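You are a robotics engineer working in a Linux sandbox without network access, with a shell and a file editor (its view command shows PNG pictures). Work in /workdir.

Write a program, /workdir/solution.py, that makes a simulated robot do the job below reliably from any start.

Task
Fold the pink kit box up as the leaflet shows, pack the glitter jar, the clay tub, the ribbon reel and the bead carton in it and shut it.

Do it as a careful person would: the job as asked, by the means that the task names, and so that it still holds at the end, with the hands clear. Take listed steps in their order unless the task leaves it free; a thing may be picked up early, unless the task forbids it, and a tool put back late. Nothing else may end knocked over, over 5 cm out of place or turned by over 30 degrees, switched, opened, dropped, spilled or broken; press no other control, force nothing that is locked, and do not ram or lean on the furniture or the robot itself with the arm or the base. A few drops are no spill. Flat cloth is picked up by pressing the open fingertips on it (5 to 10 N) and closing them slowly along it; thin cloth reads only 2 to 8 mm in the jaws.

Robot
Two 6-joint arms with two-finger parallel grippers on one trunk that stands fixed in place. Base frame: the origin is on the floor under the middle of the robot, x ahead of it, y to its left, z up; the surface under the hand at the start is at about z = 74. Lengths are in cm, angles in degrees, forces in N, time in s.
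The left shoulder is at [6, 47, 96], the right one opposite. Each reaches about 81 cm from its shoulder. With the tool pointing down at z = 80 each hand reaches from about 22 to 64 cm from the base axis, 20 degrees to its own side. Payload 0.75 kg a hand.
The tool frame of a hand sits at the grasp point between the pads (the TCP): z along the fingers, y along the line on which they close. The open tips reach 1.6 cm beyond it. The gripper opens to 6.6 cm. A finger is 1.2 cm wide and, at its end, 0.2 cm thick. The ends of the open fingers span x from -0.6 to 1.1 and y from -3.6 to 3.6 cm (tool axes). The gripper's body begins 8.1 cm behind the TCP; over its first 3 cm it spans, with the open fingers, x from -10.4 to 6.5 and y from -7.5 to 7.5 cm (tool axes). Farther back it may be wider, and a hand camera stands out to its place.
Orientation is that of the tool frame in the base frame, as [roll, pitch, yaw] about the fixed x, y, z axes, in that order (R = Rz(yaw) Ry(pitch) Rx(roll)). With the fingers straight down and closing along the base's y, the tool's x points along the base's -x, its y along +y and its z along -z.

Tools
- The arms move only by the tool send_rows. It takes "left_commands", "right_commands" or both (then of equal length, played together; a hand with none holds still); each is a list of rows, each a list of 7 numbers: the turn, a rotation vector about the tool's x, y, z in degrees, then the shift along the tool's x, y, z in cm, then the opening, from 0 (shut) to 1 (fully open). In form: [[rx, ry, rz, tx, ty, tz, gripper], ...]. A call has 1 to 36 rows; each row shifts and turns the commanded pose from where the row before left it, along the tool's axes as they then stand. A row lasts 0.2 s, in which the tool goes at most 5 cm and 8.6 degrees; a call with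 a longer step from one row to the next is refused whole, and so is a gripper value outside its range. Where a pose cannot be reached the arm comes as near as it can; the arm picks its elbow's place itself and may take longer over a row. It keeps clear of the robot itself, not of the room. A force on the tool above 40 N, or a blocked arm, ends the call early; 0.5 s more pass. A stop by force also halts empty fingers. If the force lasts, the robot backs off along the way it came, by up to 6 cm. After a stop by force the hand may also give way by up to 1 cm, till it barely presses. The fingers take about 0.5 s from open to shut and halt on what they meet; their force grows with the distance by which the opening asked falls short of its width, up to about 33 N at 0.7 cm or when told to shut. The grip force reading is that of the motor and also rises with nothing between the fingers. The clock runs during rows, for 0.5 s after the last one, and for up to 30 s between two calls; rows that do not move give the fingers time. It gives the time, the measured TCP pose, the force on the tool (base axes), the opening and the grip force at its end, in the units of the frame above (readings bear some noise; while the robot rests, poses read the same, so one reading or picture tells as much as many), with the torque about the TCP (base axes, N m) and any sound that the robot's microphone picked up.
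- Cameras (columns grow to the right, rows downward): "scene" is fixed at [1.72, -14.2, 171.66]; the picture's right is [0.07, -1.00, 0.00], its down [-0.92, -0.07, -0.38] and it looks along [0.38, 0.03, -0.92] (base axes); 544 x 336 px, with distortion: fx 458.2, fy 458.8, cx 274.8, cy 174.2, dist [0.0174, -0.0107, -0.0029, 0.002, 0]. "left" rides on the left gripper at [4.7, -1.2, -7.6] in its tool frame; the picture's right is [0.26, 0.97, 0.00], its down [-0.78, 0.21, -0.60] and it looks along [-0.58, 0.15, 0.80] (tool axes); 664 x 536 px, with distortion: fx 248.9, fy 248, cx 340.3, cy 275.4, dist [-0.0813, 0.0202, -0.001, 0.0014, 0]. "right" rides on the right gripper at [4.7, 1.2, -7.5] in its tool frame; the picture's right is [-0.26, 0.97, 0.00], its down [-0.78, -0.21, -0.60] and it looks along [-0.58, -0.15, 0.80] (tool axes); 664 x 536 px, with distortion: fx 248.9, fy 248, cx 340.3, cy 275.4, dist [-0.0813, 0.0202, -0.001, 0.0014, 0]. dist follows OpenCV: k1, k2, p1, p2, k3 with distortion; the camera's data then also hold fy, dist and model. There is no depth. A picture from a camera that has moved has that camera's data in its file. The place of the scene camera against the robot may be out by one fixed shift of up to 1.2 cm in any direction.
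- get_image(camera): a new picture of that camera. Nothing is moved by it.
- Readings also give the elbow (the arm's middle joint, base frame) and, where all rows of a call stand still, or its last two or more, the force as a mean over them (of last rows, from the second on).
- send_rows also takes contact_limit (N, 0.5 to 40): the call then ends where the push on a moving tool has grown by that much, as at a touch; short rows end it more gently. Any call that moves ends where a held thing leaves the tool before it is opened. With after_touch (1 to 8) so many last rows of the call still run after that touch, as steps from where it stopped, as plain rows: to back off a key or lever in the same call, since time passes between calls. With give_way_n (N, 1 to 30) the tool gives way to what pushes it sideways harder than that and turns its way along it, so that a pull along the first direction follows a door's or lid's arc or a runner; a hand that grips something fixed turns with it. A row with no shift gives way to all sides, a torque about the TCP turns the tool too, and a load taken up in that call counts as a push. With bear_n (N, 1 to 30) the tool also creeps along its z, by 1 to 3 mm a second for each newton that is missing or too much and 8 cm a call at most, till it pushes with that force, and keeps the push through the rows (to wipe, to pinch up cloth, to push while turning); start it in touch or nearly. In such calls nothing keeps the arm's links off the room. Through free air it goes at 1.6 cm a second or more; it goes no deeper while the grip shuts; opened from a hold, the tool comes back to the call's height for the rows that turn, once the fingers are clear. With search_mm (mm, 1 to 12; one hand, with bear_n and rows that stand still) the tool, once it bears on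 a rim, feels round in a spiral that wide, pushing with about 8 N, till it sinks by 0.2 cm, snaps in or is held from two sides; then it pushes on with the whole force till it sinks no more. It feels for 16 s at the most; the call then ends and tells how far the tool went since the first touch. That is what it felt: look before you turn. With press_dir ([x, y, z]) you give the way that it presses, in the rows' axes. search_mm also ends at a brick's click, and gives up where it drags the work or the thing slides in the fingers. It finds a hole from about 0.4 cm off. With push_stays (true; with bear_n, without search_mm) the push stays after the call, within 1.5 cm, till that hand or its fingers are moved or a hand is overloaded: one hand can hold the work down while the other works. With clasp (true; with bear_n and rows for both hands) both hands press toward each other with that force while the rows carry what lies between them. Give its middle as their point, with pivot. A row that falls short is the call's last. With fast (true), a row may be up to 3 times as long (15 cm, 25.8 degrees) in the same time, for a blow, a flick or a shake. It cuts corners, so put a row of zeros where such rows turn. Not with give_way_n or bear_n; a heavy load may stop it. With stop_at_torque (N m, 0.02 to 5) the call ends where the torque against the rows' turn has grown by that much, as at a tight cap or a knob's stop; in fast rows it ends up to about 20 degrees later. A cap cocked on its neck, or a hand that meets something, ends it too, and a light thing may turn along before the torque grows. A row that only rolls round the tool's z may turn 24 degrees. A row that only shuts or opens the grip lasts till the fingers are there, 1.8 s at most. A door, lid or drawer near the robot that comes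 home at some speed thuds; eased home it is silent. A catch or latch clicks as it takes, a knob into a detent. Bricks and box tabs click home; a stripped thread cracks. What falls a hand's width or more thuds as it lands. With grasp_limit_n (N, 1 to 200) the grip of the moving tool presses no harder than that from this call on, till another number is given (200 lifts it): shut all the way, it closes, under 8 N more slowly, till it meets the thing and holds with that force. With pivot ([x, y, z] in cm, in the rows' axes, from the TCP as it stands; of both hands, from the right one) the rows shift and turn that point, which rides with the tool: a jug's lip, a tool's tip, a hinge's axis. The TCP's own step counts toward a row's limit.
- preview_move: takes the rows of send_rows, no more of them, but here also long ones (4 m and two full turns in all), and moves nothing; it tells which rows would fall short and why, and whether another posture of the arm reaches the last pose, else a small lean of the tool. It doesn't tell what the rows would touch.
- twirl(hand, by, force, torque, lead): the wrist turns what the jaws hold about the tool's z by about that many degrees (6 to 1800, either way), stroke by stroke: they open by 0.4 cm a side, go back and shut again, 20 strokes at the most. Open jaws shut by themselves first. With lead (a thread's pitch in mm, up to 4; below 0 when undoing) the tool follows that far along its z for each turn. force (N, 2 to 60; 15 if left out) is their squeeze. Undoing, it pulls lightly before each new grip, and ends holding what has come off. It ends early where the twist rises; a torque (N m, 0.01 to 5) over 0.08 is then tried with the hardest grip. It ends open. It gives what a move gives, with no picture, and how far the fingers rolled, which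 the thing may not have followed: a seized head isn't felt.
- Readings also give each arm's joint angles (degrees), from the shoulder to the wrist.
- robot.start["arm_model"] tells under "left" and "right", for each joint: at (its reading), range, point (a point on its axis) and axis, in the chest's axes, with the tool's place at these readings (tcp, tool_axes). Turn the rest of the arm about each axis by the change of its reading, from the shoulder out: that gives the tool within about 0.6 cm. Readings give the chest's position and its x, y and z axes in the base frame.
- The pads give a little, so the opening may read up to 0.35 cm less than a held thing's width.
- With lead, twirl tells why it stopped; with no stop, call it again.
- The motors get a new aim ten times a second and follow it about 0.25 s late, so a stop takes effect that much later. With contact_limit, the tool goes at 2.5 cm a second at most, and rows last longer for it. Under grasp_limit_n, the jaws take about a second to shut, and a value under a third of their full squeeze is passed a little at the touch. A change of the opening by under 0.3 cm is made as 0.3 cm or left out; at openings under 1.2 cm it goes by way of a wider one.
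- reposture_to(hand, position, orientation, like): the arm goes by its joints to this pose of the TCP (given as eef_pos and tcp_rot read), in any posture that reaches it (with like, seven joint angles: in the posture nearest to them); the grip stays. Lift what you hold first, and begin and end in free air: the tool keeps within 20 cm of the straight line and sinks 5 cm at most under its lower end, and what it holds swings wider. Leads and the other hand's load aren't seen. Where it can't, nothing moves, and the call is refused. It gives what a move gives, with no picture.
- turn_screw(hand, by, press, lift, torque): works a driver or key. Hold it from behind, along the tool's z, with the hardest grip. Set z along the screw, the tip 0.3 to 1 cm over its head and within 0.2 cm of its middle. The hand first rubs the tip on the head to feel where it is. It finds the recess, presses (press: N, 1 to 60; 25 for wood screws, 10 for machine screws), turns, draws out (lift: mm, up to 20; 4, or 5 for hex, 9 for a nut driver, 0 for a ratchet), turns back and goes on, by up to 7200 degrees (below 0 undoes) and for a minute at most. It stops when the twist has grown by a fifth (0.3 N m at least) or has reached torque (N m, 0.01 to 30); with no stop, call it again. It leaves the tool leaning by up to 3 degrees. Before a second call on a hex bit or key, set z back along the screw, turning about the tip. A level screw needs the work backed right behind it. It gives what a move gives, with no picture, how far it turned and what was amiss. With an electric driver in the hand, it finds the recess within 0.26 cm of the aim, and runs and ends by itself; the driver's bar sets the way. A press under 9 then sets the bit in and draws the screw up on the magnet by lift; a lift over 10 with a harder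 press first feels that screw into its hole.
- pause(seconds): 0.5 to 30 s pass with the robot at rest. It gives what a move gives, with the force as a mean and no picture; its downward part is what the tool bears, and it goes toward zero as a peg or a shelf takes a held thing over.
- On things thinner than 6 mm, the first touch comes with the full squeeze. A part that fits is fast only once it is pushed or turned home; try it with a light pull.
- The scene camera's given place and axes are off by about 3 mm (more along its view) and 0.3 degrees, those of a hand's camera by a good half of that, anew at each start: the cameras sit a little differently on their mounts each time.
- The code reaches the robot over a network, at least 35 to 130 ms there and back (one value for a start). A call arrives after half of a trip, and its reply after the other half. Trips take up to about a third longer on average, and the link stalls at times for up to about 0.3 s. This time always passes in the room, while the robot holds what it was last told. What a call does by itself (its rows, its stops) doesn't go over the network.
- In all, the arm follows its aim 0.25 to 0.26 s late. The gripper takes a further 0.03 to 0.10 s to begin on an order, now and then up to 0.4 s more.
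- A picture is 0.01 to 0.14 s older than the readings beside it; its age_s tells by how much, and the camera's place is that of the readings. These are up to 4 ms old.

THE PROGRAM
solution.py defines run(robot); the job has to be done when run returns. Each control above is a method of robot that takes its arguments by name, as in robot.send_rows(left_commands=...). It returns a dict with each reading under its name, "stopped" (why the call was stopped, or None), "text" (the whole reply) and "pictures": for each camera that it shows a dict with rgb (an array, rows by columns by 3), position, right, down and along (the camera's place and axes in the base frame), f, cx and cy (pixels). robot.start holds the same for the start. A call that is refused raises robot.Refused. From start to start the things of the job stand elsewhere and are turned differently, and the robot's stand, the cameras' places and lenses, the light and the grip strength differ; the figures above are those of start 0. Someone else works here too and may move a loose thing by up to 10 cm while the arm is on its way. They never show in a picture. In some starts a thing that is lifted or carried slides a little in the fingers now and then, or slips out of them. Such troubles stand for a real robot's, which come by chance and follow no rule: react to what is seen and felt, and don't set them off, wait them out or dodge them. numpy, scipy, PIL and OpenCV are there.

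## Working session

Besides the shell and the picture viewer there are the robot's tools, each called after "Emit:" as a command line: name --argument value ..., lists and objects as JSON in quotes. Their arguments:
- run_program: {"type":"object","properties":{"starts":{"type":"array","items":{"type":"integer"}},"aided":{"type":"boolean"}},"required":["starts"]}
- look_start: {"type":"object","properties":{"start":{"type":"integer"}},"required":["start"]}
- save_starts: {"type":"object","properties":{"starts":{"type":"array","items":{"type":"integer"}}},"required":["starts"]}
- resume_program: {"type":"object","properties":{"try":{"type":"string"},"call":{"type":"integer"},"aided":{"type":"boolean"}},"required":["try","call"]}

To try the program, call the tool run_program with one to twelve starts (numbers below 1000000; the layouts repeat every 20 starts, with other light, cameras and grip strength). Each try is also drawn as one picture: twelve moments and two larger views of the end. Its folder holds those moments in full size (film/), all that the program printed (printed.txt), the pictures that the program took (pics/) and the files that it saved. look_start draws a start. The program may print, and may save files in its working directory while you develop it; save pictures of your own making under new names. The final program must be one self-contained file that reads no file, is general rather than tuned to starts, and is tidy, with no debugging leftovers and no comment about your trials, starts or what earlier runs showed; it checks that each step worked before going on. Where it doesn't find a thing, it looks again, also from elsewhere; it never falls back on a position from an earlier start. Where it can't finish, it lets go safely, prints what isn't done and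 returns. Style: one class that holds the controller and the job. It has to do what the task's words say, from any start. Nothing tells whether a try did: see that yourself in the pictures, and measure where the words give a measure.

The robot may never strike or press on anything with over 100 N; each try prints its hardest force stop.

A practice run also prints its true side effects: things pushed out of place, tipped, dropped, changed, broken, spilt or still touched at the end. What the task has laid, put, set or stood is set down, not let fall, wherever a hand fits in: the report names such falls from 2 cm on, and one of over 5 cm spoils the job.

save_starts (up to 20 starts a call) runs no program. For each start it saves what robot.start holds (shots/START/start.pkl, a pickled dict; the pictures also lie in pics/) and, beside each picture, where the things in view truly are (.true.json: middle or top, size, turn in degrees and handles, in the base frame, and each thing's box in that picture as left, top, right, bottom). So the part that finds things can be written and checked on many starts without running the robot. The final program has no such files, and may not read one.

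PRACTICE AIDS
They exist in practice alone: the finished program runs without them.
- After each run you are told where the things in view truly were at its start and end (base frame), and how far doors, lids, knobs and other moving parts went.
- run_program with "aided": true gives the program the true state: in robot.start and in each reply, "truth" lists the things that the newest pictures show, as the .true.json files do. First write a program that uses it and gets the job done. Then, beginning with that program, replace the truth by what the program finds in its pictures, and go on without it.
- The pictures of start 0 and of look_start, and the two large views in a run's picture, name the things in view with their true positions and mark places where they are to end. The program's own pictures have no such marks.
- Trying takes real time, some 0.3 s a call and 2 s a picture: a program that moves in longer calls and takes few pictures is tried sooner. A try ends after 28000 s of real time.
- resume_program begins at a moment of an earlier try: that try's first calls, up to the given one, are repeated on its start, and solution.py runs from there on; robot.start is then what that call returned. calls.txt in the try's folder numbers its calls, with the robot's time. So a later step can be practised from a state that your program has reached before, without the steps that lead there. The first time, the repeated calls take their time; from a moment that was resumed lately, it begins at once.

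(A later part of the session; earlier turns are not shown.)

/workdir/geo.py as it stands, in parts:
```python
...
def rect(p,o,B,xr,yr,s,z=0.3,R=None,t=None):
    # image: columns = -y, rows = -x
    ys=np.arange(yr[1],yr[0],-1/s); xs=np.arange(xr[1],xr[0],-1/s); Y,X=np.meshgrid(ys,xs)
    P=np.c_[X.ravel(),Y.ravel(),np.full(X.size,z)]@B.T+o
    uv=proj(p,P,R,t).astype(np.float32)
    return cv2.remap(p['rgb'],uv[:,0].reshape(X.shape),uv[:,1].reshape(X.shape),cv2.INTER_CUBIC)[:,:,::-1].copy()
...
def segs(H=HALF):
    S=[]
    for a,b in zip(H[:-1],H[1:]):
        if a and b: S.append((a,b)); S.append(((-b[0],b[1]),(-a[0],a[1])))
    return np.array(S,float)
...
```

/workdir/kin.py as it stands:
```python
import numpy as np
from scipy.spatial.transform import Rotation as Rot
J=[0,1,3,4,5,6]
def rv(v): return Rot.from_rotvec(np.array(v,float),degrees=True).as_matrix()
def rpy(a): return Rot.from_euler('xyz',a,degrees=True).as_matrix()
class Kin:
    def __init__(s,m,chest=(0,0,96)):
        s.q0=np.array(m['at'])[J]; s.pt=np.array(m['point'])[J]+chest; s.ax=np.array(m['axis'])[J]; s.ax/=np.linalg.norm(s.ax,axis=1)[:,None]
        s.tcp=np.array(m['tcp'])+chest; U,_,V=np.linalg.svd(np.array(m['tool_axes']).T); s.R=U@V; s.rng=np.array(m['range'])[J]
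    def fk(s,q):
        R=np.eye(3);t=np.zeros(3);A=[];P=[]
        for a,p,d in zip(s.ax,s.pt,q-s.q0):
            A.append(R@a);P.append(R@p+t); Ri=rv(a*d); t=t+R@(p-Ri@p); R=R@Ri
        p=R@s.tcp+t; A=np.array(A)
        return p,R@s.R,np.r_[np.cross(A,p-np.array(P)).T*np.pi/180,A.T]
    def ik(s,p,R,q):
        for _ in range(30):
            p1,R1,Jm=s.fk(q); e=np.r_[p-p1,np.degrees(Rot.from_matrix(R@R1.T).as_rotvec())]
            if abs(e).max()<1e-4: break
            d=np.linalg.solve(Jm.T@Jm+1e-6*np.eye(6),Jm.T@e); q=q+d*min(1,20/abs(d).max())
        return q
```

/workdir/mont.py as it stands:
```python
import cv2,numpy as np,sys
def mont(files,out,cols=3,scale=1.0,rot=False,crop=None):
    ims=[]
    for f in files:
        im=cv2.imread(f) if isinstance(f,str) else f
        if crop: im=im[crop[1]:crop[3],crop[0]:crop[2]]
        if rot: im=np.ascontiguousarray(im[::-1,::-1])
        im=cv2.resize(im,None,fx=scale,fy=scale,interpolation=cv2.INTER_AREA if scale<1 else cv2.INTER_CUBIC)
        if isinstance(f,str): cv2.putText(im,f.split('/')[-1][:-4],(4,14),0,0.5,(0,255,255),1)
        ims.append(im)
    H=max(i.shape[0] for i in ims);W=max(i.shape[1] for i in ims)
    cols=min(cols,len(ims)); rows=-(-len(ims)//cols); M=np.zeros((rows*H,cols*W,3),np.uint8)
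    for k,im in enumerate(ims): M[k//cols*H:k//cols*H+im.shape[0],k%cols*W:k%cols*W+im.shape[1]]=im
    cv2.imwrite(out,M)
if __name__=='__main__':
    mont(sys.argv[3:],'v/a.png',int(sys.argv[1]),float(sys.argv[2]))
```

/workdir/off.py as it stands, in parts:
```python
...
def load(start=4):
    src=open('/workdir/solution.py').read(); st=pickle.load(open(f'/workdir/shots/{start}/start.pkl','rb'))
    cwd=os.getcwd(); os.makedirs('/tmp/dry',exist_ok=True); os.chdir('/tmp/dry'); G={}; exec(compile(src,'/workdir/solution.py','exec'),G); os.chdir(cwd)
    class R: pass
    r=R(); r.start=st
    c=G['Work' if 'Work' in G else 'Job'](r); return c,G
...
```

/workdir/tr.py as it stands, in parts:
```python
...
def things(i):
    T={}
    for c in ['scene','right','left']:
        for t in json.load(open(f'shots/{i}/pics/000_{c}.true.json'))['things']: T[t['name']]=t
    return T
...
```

View /workdir/v/a.png

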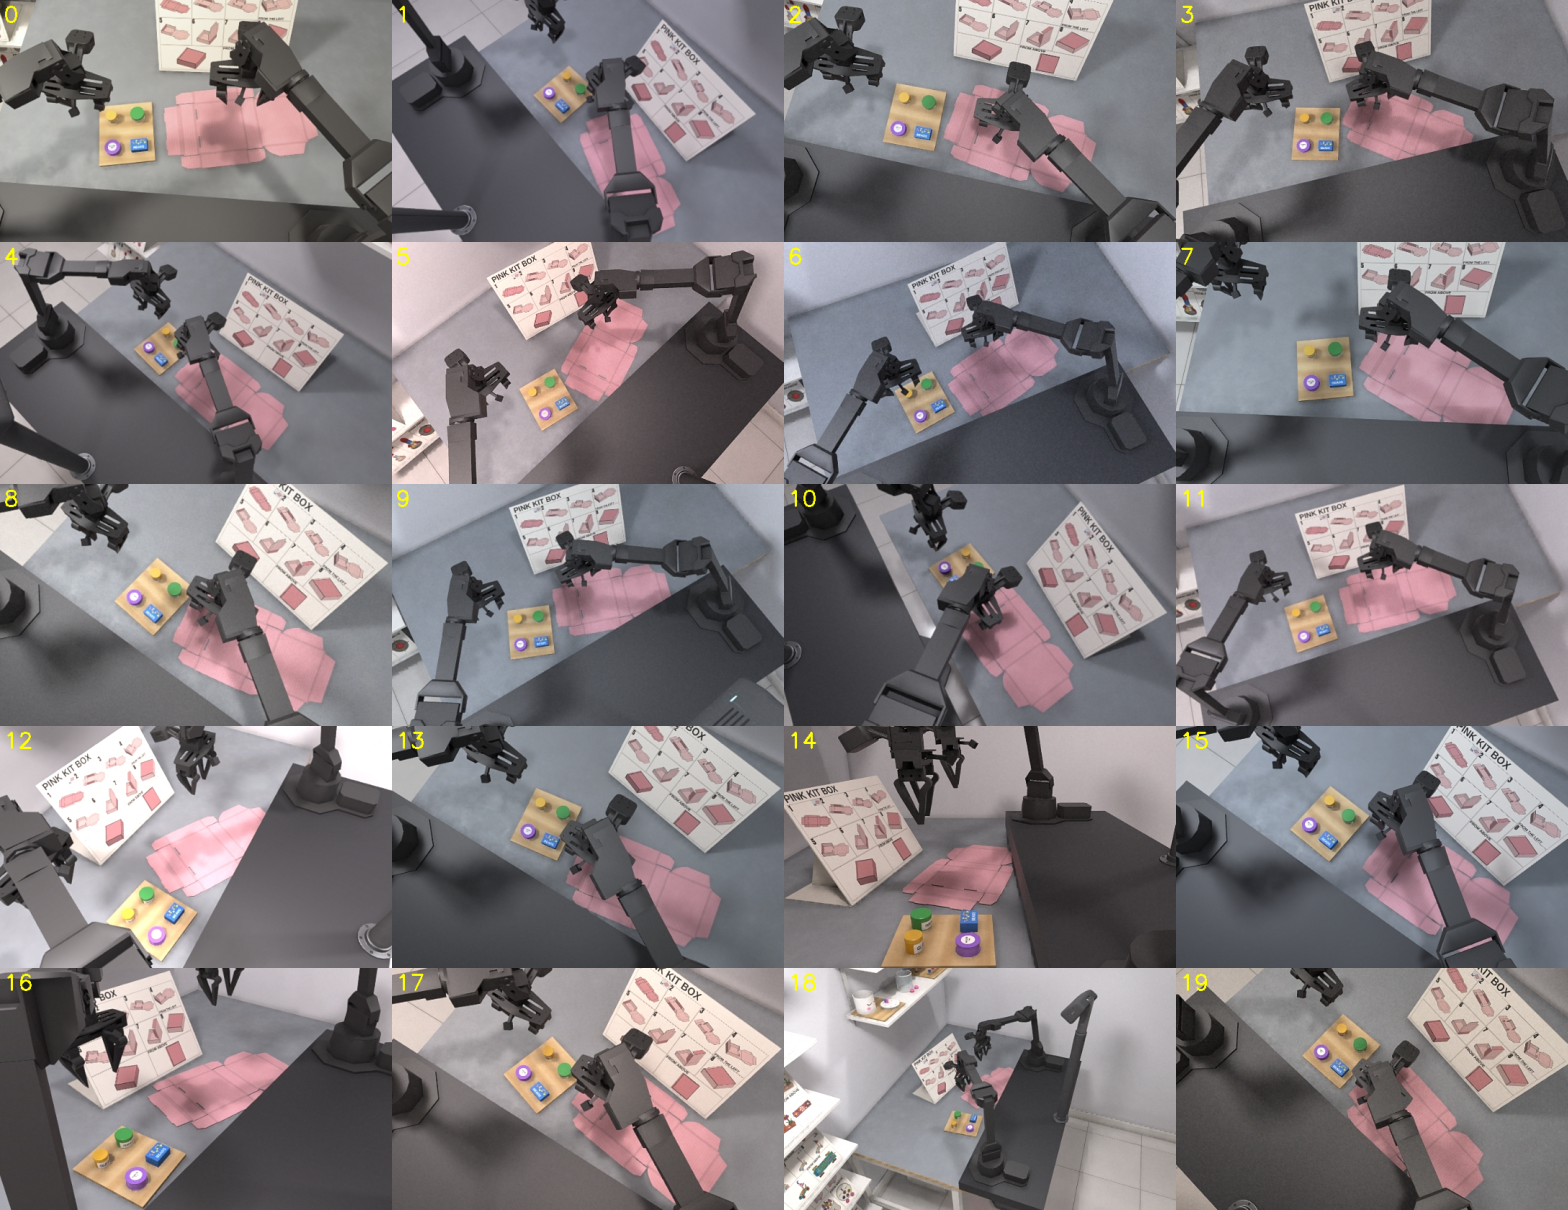

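```bash
cd /workdir; python3 - <<'E'
import pickle,cv2
from mont import mont
ims=[]
for i in (0,1,5,10,12,14):
  for c in ('left','right'):
    d=pickle.load(open(f'shots/{i}/start.pkl','rb')); im=d['pictures'][c]['rgb'][::-1,::-1,::-1].copy(); cv2.putText(im,str(i)+c,(5,30),0,1,(0,255,255),2); ims.append(im)
mont(ims,'v/a.png',4,.58)
E
for r in runs/0[1-4]*; do echo -n "$r: "; ls $r | grep '^p_' | tr '\n' ' '; echo; done | cut -c1-220 | tail -22
```

```text
runs/020_start4: p_s_scene.png 
runs/021_start4: p_a_right.png p_s_scene.png 
runs/022_start4: p_s_scene.png 
runs/023_start4: p_s_scene.png 
runs/024_start4: p_s_scene.png 
runs/025_start4: p_f+_right.png p_f-_right.png p_s_scene.png 
runs/026_start4: p_hoist_scene.png 
runs/027_start4: p_ears_scene.png 
runs/028_start4: p_ears_scene.png 
runs/029_start4: p_hoist_scene.png p_over_right.png p_rolled_right.png p_sq_right.png 
runs/030_start4: p_over_right.png p_rolled_right.png p_sq_right.png 
runs/031_start4: p_rolled_right.png p_sq_right.png 
runs/032_start4: p_a_scene.png p_end_left.png p_end_scene.png p_flap_scene.png p_hem+_left.png p_hem-_left.png p_up_scene.png p_wing+_left.png p_wing-_left.png 
runs/033_start4: p_up_scene.png p_wing+_scene.png 
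runs/034_start4: p_flap_scene.png p_hemwing+_scene.png p_hemwing-_scene.png p_wing-_scene.png 
runs/035_start4: p_end_scene.png p_flap_scene.png p_hemflap_scene.png p_hemwing-_scene.png p_wing+_right.png p_wing+_scene.png 
runs/036_start4: p_flap_scene.png p_hemflap_scene.png p_off_left.png p_off_scene.png p_shut_left.png p_shut_scene.png p_w_scene.png p_wing+_scene.png p_wing-_scene.png 
runs/037_start4: p_mid_left.png p_off_left.png p_off_scene.png p_shut_left.png p_shut_scene.png 
runs/038_start4: p_before_left.png p_flap_scene.png p_tucked_left.png 
runs/039_start4: p_before_left.png p_tucked_left.png 
runs/040_start4: p_before_left.png p_off_left.png p_off_scene.png p_tucked_left.png 
runs/041_start4: p_before_left.png p_off_left.png p_off_scene.png p_tucked_left.png 
```

View /workdir/v/a.png

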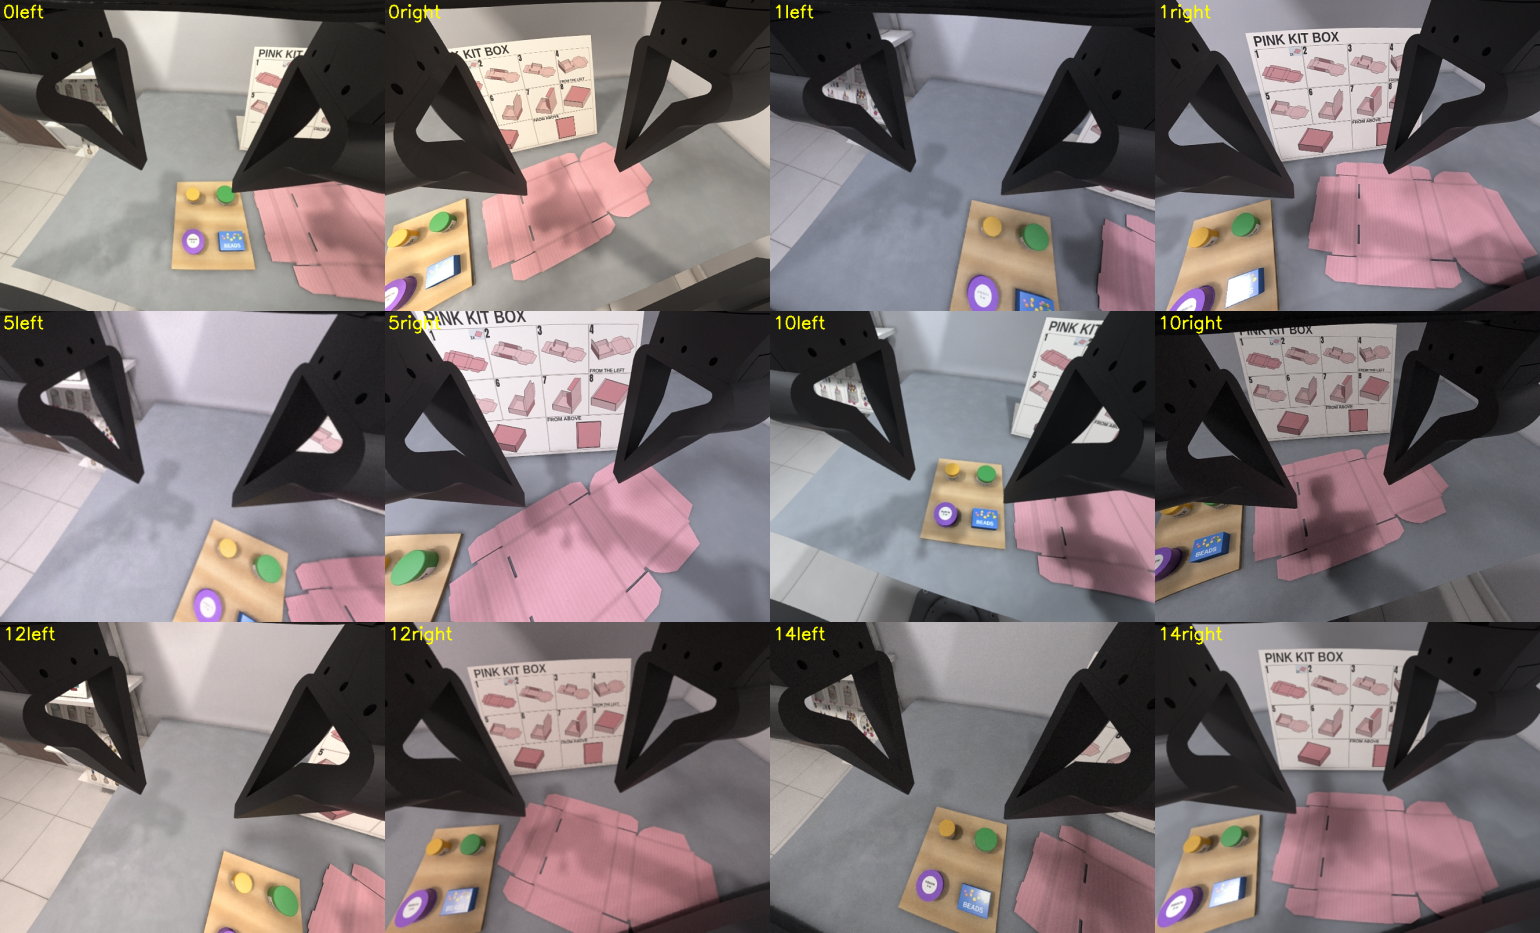

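```bash
cd /workdir; python3 - <<'E'
import cv2
from mont import mont
fs=['025_start4/p_f+_right.png','029_start4/p_over_right.png','031_start4/p_rolled_right.png','032_start4/p_end_left.png','035_start4/p_wing+_right.png','041_start4/p_off_left.png']
mont(['runs/'+f for f in fs],'v/a.png',3,.75,rot=True)
E
```

```text
(no output)
```

View /workdir/v/a.png

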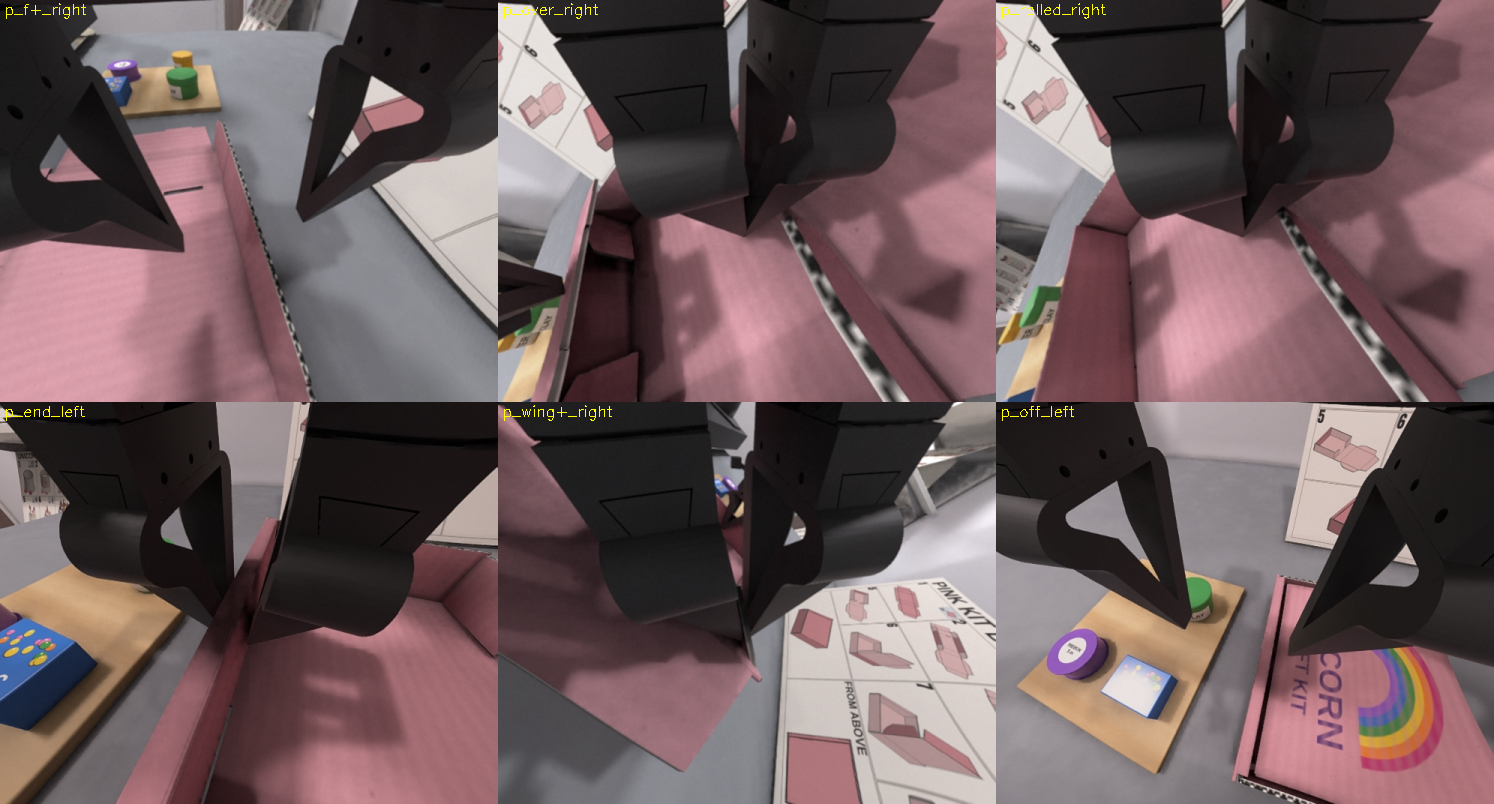

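```bash
cd /workdir; cat > t6.py <<'E'
from kin import *; from geo import *; from tr import things
H=[(0.0, 17.25), (3.15, 17.25), None, (3.15, 17.56), (6.45, 17.56), None, (6.45, 17.25), (8.1, 17.25), (8.38, 12.85), None, (8.95, 13.31), (11.97, 13.31), (12.97, 11.29), (12.97, 7.4), None, (13.16, 7.4), (13.16, -7.4), None, (12.97, -7.4), (12.97, -10.52), (11.96, -12.53), (8.95, -12.53), None, (8.2, -12.72), (9.57, -13.29), (10.66, -14.54), (11.9, -16.78), (11.9, -24.34), (8.2, -25.8), None, (7.72, -26.5), (6.58, -30.12), (0.0, -30.12)]
st=4
L=pickle.load(open(f'runs/004_start{st}/log.pkl','rb'))
b=things(st)['pink kit box']; o=np.array([*b['centre'][:2],74]); B=rv([0,0,b['yaw']+180])
ims=[]
for l in L:
    if l[1]=='scene': continue
    p=l[2]; R,t,n,e=fit(p,o,B,segs(H),ranges=(40,25,14,8,4,3,3)); print(l[0],l[1],n,round(e,2),np.round(t-o,1))
    if n<170 or e>.3: continue
    im=rect(p,o,B,(-14,14),(-31,18),30,R=R,t=t).astype(float); im[im.max(2)<60]=np.nan; ims.append(im)
im=np.nan_to_num(np.nanmedian(ims,0)).astype(np.uint8)
for x in range(-14,15): cv2.line(im,(0,(14-x)*30),(8,(14-x)*30),(0,0,0))
cv2.imwrite('v/a.png',im)
g=im.astype(float)[:,:,2]
for y in (9,11,12.5,-9,-11.5,-12.4):
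    c=int((18-y)*30); xs=np.arange(7.6,9.6,.1)
    print(y,' '.join('%d'%((g[int((14-x)*30),c]+g[int((14+x)*30),c])/2) for x in xs))
E
python3 t6.py 2>/dev/null
```

```text
bash:  6039 Killed                     python3 t6.py 2> /dev/null
```

View /workdir/v/a.png

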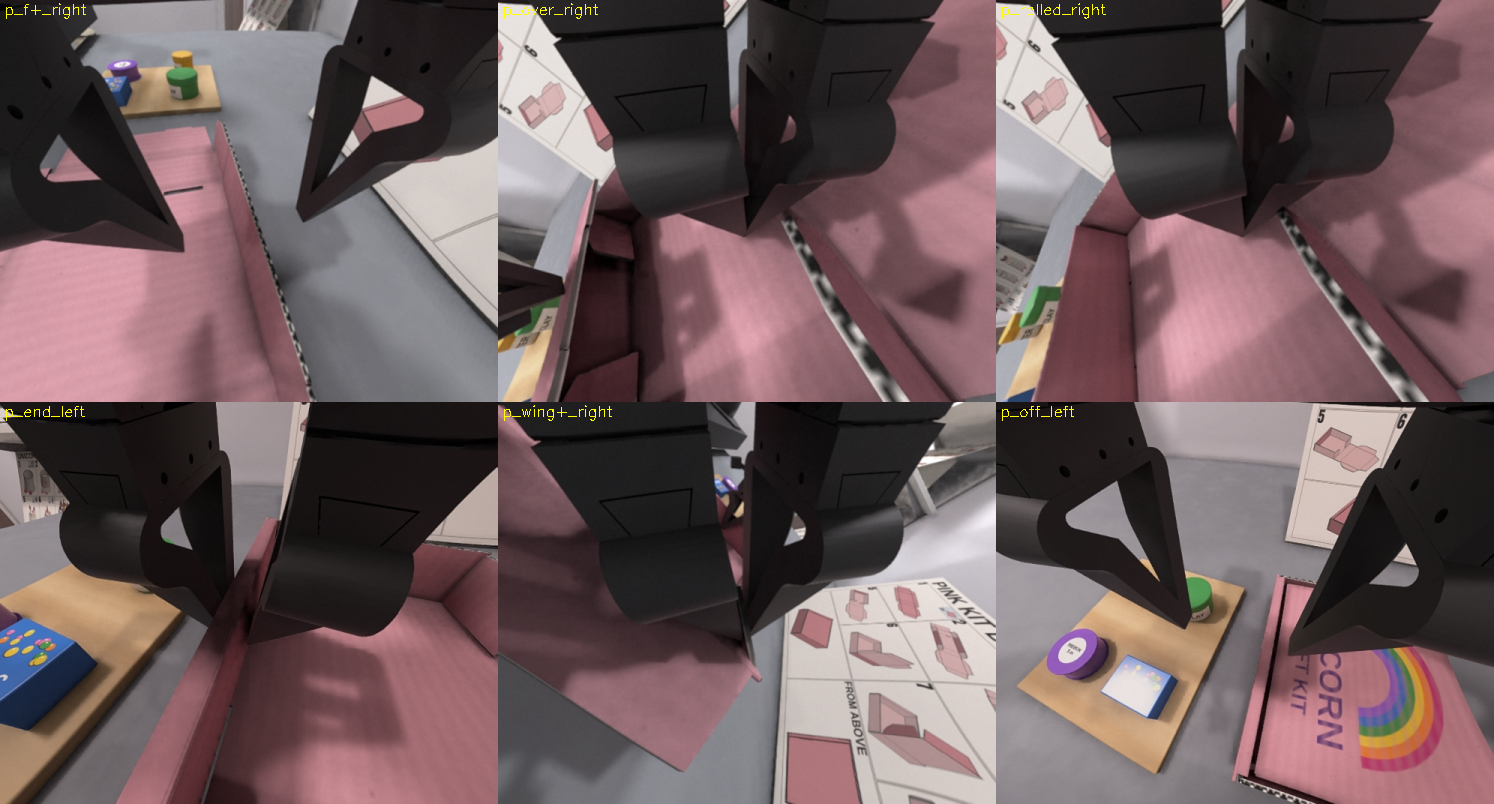

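```bash
cd /workdir; free -m | head -2; sed -i 's/; print(l\[0\],l\[1\],n,round(e,2),np.round(t-o,1))//; s/if n<170 or e>.3: continue/if n<230 or e>.25 or len(ims)>5: continue/; s/astype(float); im\[im.max/astype(np.float32); im[im.max/' t6.py; python3 t6.py 2>/dev/null
```

```text
               total        used        free      shared  buff/cache   available
Mem:            3984         258        3816          13          66        3725
9 211 212 212 212 212 212 213 212 211 213 212 204 173 131 163 209 216 217 215 216
11 211 209 209 210 211 210 210 210 211 212 211 205 170 123 156 202 212 210 209 210
12.5 192 192 192 193 193 191 187 175 142 121 115 114 105 107 151 196 206 207 207 207
-9 216 216 215 214 214 216 215 215 214 209 192 137 102 106 158 209 216 215 215 215
-11.5 214 215 215 216 217 218 218 218 218 216 199 143 103 105 157 211 220 221 221 221
-12.4 195 204 204 202 197 189 171 134 114 113 111 109 105 108 148 199 207 209 210 208
```

View /workdir/v/a.png

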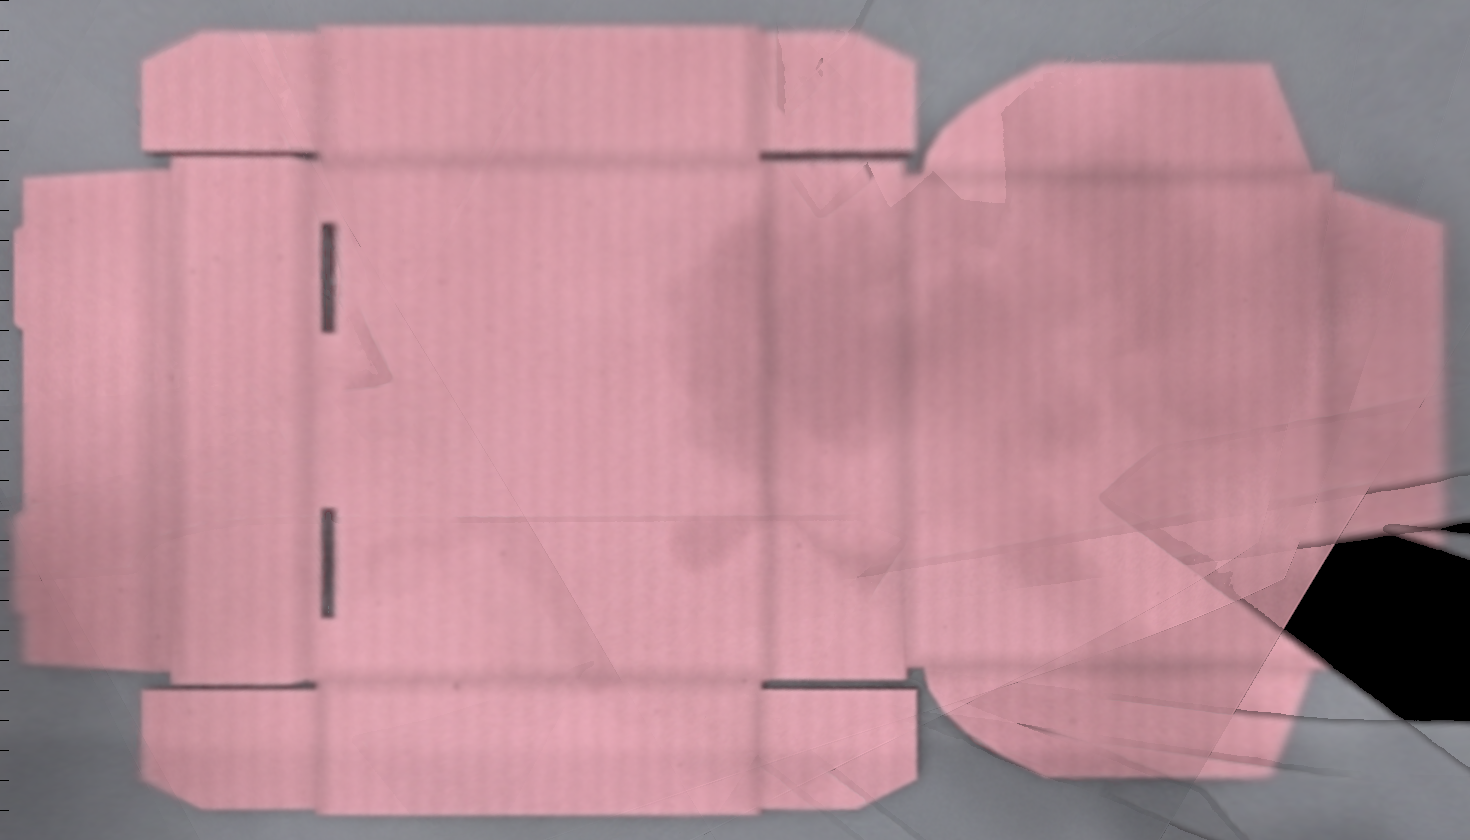

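```bash
cd /workdir; python3 t3.py 2>/dev/null | grep -A1 'true-read'; python3 - <<'E'
import pickle,numpy as np
L=pickle.load(open('runs/004_start4/log.pkl','rb'))
print(len(L),[ (l[0],l[1]) for l in L][:60]); print(L[1][3].keys()); print(L[1][3].get('text'))
for l in L[:34]:
    if l[1]!='scene': print(l[1],l[3][l[1]+'_eef_pos'],l[3][l[1]+'_tcp_rot'])
E
sed -n 1,12p runs/041_start4/calls.txt | cut -c1-200; ls runs/041_start4 runs/041_start4/pics | head -40
```

```text
  true-read joints 25 [ 0.39  0.18 -0.43 -1.18  0.49  0.86] [0.11 0.14 0.24 0.15 0.2  0.2 ] 
  cart [ 0.1  -0.03  0.07 -1.04 -0.47  0.13] [0.1  0.06 0.08 0.22 0.35 0.13]
--
  true-read joints 28 [-0.22 -0.7   0.46  1.26 -0.36 -0.7 ] [0.14 0.25 0.3  0.54 0.23 0.64] 
  cart [ 0.07  0.06  0.52 -0.84  0.21  0.3 ] [0.11 0.11 0.08 0.15 0.11 0.18]
--
  true-read joints 24 [ 0.69 -1.56  1.75  0.46 -3.04  1.21] [0.28 0.34 0.46 0.23 0.29 0.42] 
  cart [-0.25  0.57  0.24  2.11 -1.82 -0.82] [0.19 0.24 0.17 0.58 0.35 0.43]
--
  true-read joints 26 [-1.71  0.09 -0.12  2.65  2.47  2.92] [0.08 0.09 0.21 0.56 0.24 0.48] 
  cart [ 0.84  1.13 -0.42 -0.08  4.95  4.98] [0.14 0.11 0.1  0.3  0.3  0.31]
--
  true-read joints 25 [-1.18 -0.99  0.9   3.86 -0.92 -0.2 ] [0.25 0.23 0.36 0.33 0.48 0.37] 
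  cart [-0.24  0.22  0.32  3.1   1.2  -3.1 ] [0.26 0.2  0.2  0.3  0.53 0.34]
--
  true-read joints 28 [-0.34 -1.28  1.97  0.36 -0.41  2.08] [0.2  0.15 0.33 0.68 0.25 0.8 ] 
  cart [-0.08  0.79  0.13 -0.42  1.53  2.17] [0.12 0.14 0.07 0.13 0.17 0.19]
56 [('', 'right'), ('', 'right'), ('', 'right'), ('', 'right'), ('', 'right'), ('', 'right'), ('', 'right'), ('', 'right'), ('', 'right'), ('', 'right'), ('', 'right'), ('', 'right'), ('', 'right'), ('', 'right'), ('', 'right'), ('', 'right'), ('', 'right'), ('', 'right'), ('', 'right'), ('', 'right'), ('', 'right'), ('', 'right'), ('', 'right'), ('', 'right'), ('', 'right'), ('', 'right'), ('', 'right'), ('', 'right'), ('', 'left'), ('', 'left'), ('', 'left'), ('', 'left'), ('', 'left'), ('', 'left'), ('', 'left'), ('', 'left'), ('', 'left'), ('', 'left'), ('', 'left'), ('', 'left'), ('', 'left'), ('', 'left'), ('', 'left'), ('', 'left'), ('', 'left'), ('', 'left'), ('', 'left'), ('', 'left'), ('', 'left'), ('', 'left'), ('', 'left'), ('', 'left'), ('', 'left'), ('', 'left'), ('', 'left'), ('', 'left')]
dict_keys(['stopped', 'clock', 'left_eef_pos', 'left_tcp_rot', 'left_contact_force', 'left_mean force', 'left_ft_torque', 'left_width', 'left_finger_force', 'left_joint angles', 'left_elbow', 'right_eef_pos', 'right_tcp_rot', 'right_contact_force', 'right_mean force', 'right_ft_torque', 'right_width', 'right_finger_force', 'right_joint angles', 'right_elbow', "right joints allow a turn about the tool's z of", 'chest position', 'chest axes', 'truth'])
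None
right [37.73, -26.13, 82.9] [172.0, -23.6, -104.2]
right [37.36, -25.45, 80.54] [175.8, -24.8, -105.7]
right [37.31, -24.19, 89.62] [157.1, 1.5, -152.8]
right [36.97, -23.9, 90.58] [153.1, 3.7, -146.0]
right [31.05, -15.41, 88.47] [-161.9, 7.8, 102.0]
right [30.88, -15.04, 90.22] [-162.4, 11.8, 101.2]
right [35.08, -12.9, 86.33] [174.7, -3.5, -90.6]
right [34.34, -12.09, 84.41] [173.4, 4.5, -91.0]
right [31.86, -12.53, 88.55] [170.4, -10.0, 132.7]
right [31.44, -11.41, 88.19] [174.1, -9.8, 131.3]
right [34.05, -23.15, 89.41] [170.9, 4.9, 133.1]
right [34.06, -22.94, 88.02] [165.9, 1.4, 133.8]
right [40.72, -30.93, 88.62] [-165.6, 2.8, 92.7]
right [40.61, -31.43, 88.4] [-165.8, 3.6, 86.7]
right [36.23, -24.89, 89.71] [-164.3, -2.6, -111.8]
right [35.27, -24.53, 89.7] [-163.5, -2.2, -111.2]
right [31.01, -12.53, 86.61] [169.7, -22.2, -92.0]
right [29.33, -11.6, 86.2] [170.9, -18.2, -95.2]
right [39.15, -13.26, 83.4] [-155.3, -8.5, -115.5]
right [40.36, -14.01, 81.71] [-148.4, -9.2, -118.7]
right [35.79, -15.58, 86.22] [-162.7, -10.0, 100.7]
right [36.41, -15.41, 86.05] [-164.3, -17.4, 99.1]
right [31.33, -23.54, 81.69] [-169.6, -16.8, 113.3]
right [30.24, -24.36, 83.37] [-179.2, -12.1, 116.6]
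right [30.69, -22.36, 85.54] [-175.5, 1.1, 112.2]
right [30.38, -21.61, 85.29] [-175.1, 0.5, 106.0]
right [33.4, -28.04, 88.6] [179.4, 2.7, -108.1]
right [32.17, -28.36, 89.26] [177.8, 0.7, -110.4]
left [36.78, -2.95, 87.99] [147.1, 28.2, 73.3]
left [36.2, -3.54, 89.1] [144.4, 24.3, 74.0]
left [35.48, -9.66, 89.99] [167.1, 41.1, 96.0]
left [36.09, -10.05, 90.61] [159.6, 37.9, 88.6]
left [38.59, -2.81, 86.79] [160.2, 25.4, 69.0]
left [38.04, -2.27, 87.85] [158.3, 23.6, 69.5]
1 1.6 s send_rows
2 5.0 s send_rows
3 5.0 s get_image
4 9.7 s send_rows
5 10.7 s send_rows
6 11.5 s send_rows
7 12.3 s send_rows
8 13.6 s send_rows
9 14.9 s send_rows
10 16.6 s send_rows
11 17.4 s send_rows
12 18.2 s send_rows
runs/041_start4:
calls.txt
film
film.png
log.txt
moves.pkl
p_before_left.png
p_off_left.png
p_off_scene.png
p_tucked_left.png
pics
printed.txt
shots.pkl
solution.py
states.pkl

runs/041_start4/pics:
358_left.json
358_left.png
367_left.json
367_left.png
376_scene.json
376_scene.png
377_left.json
377_left.png
```

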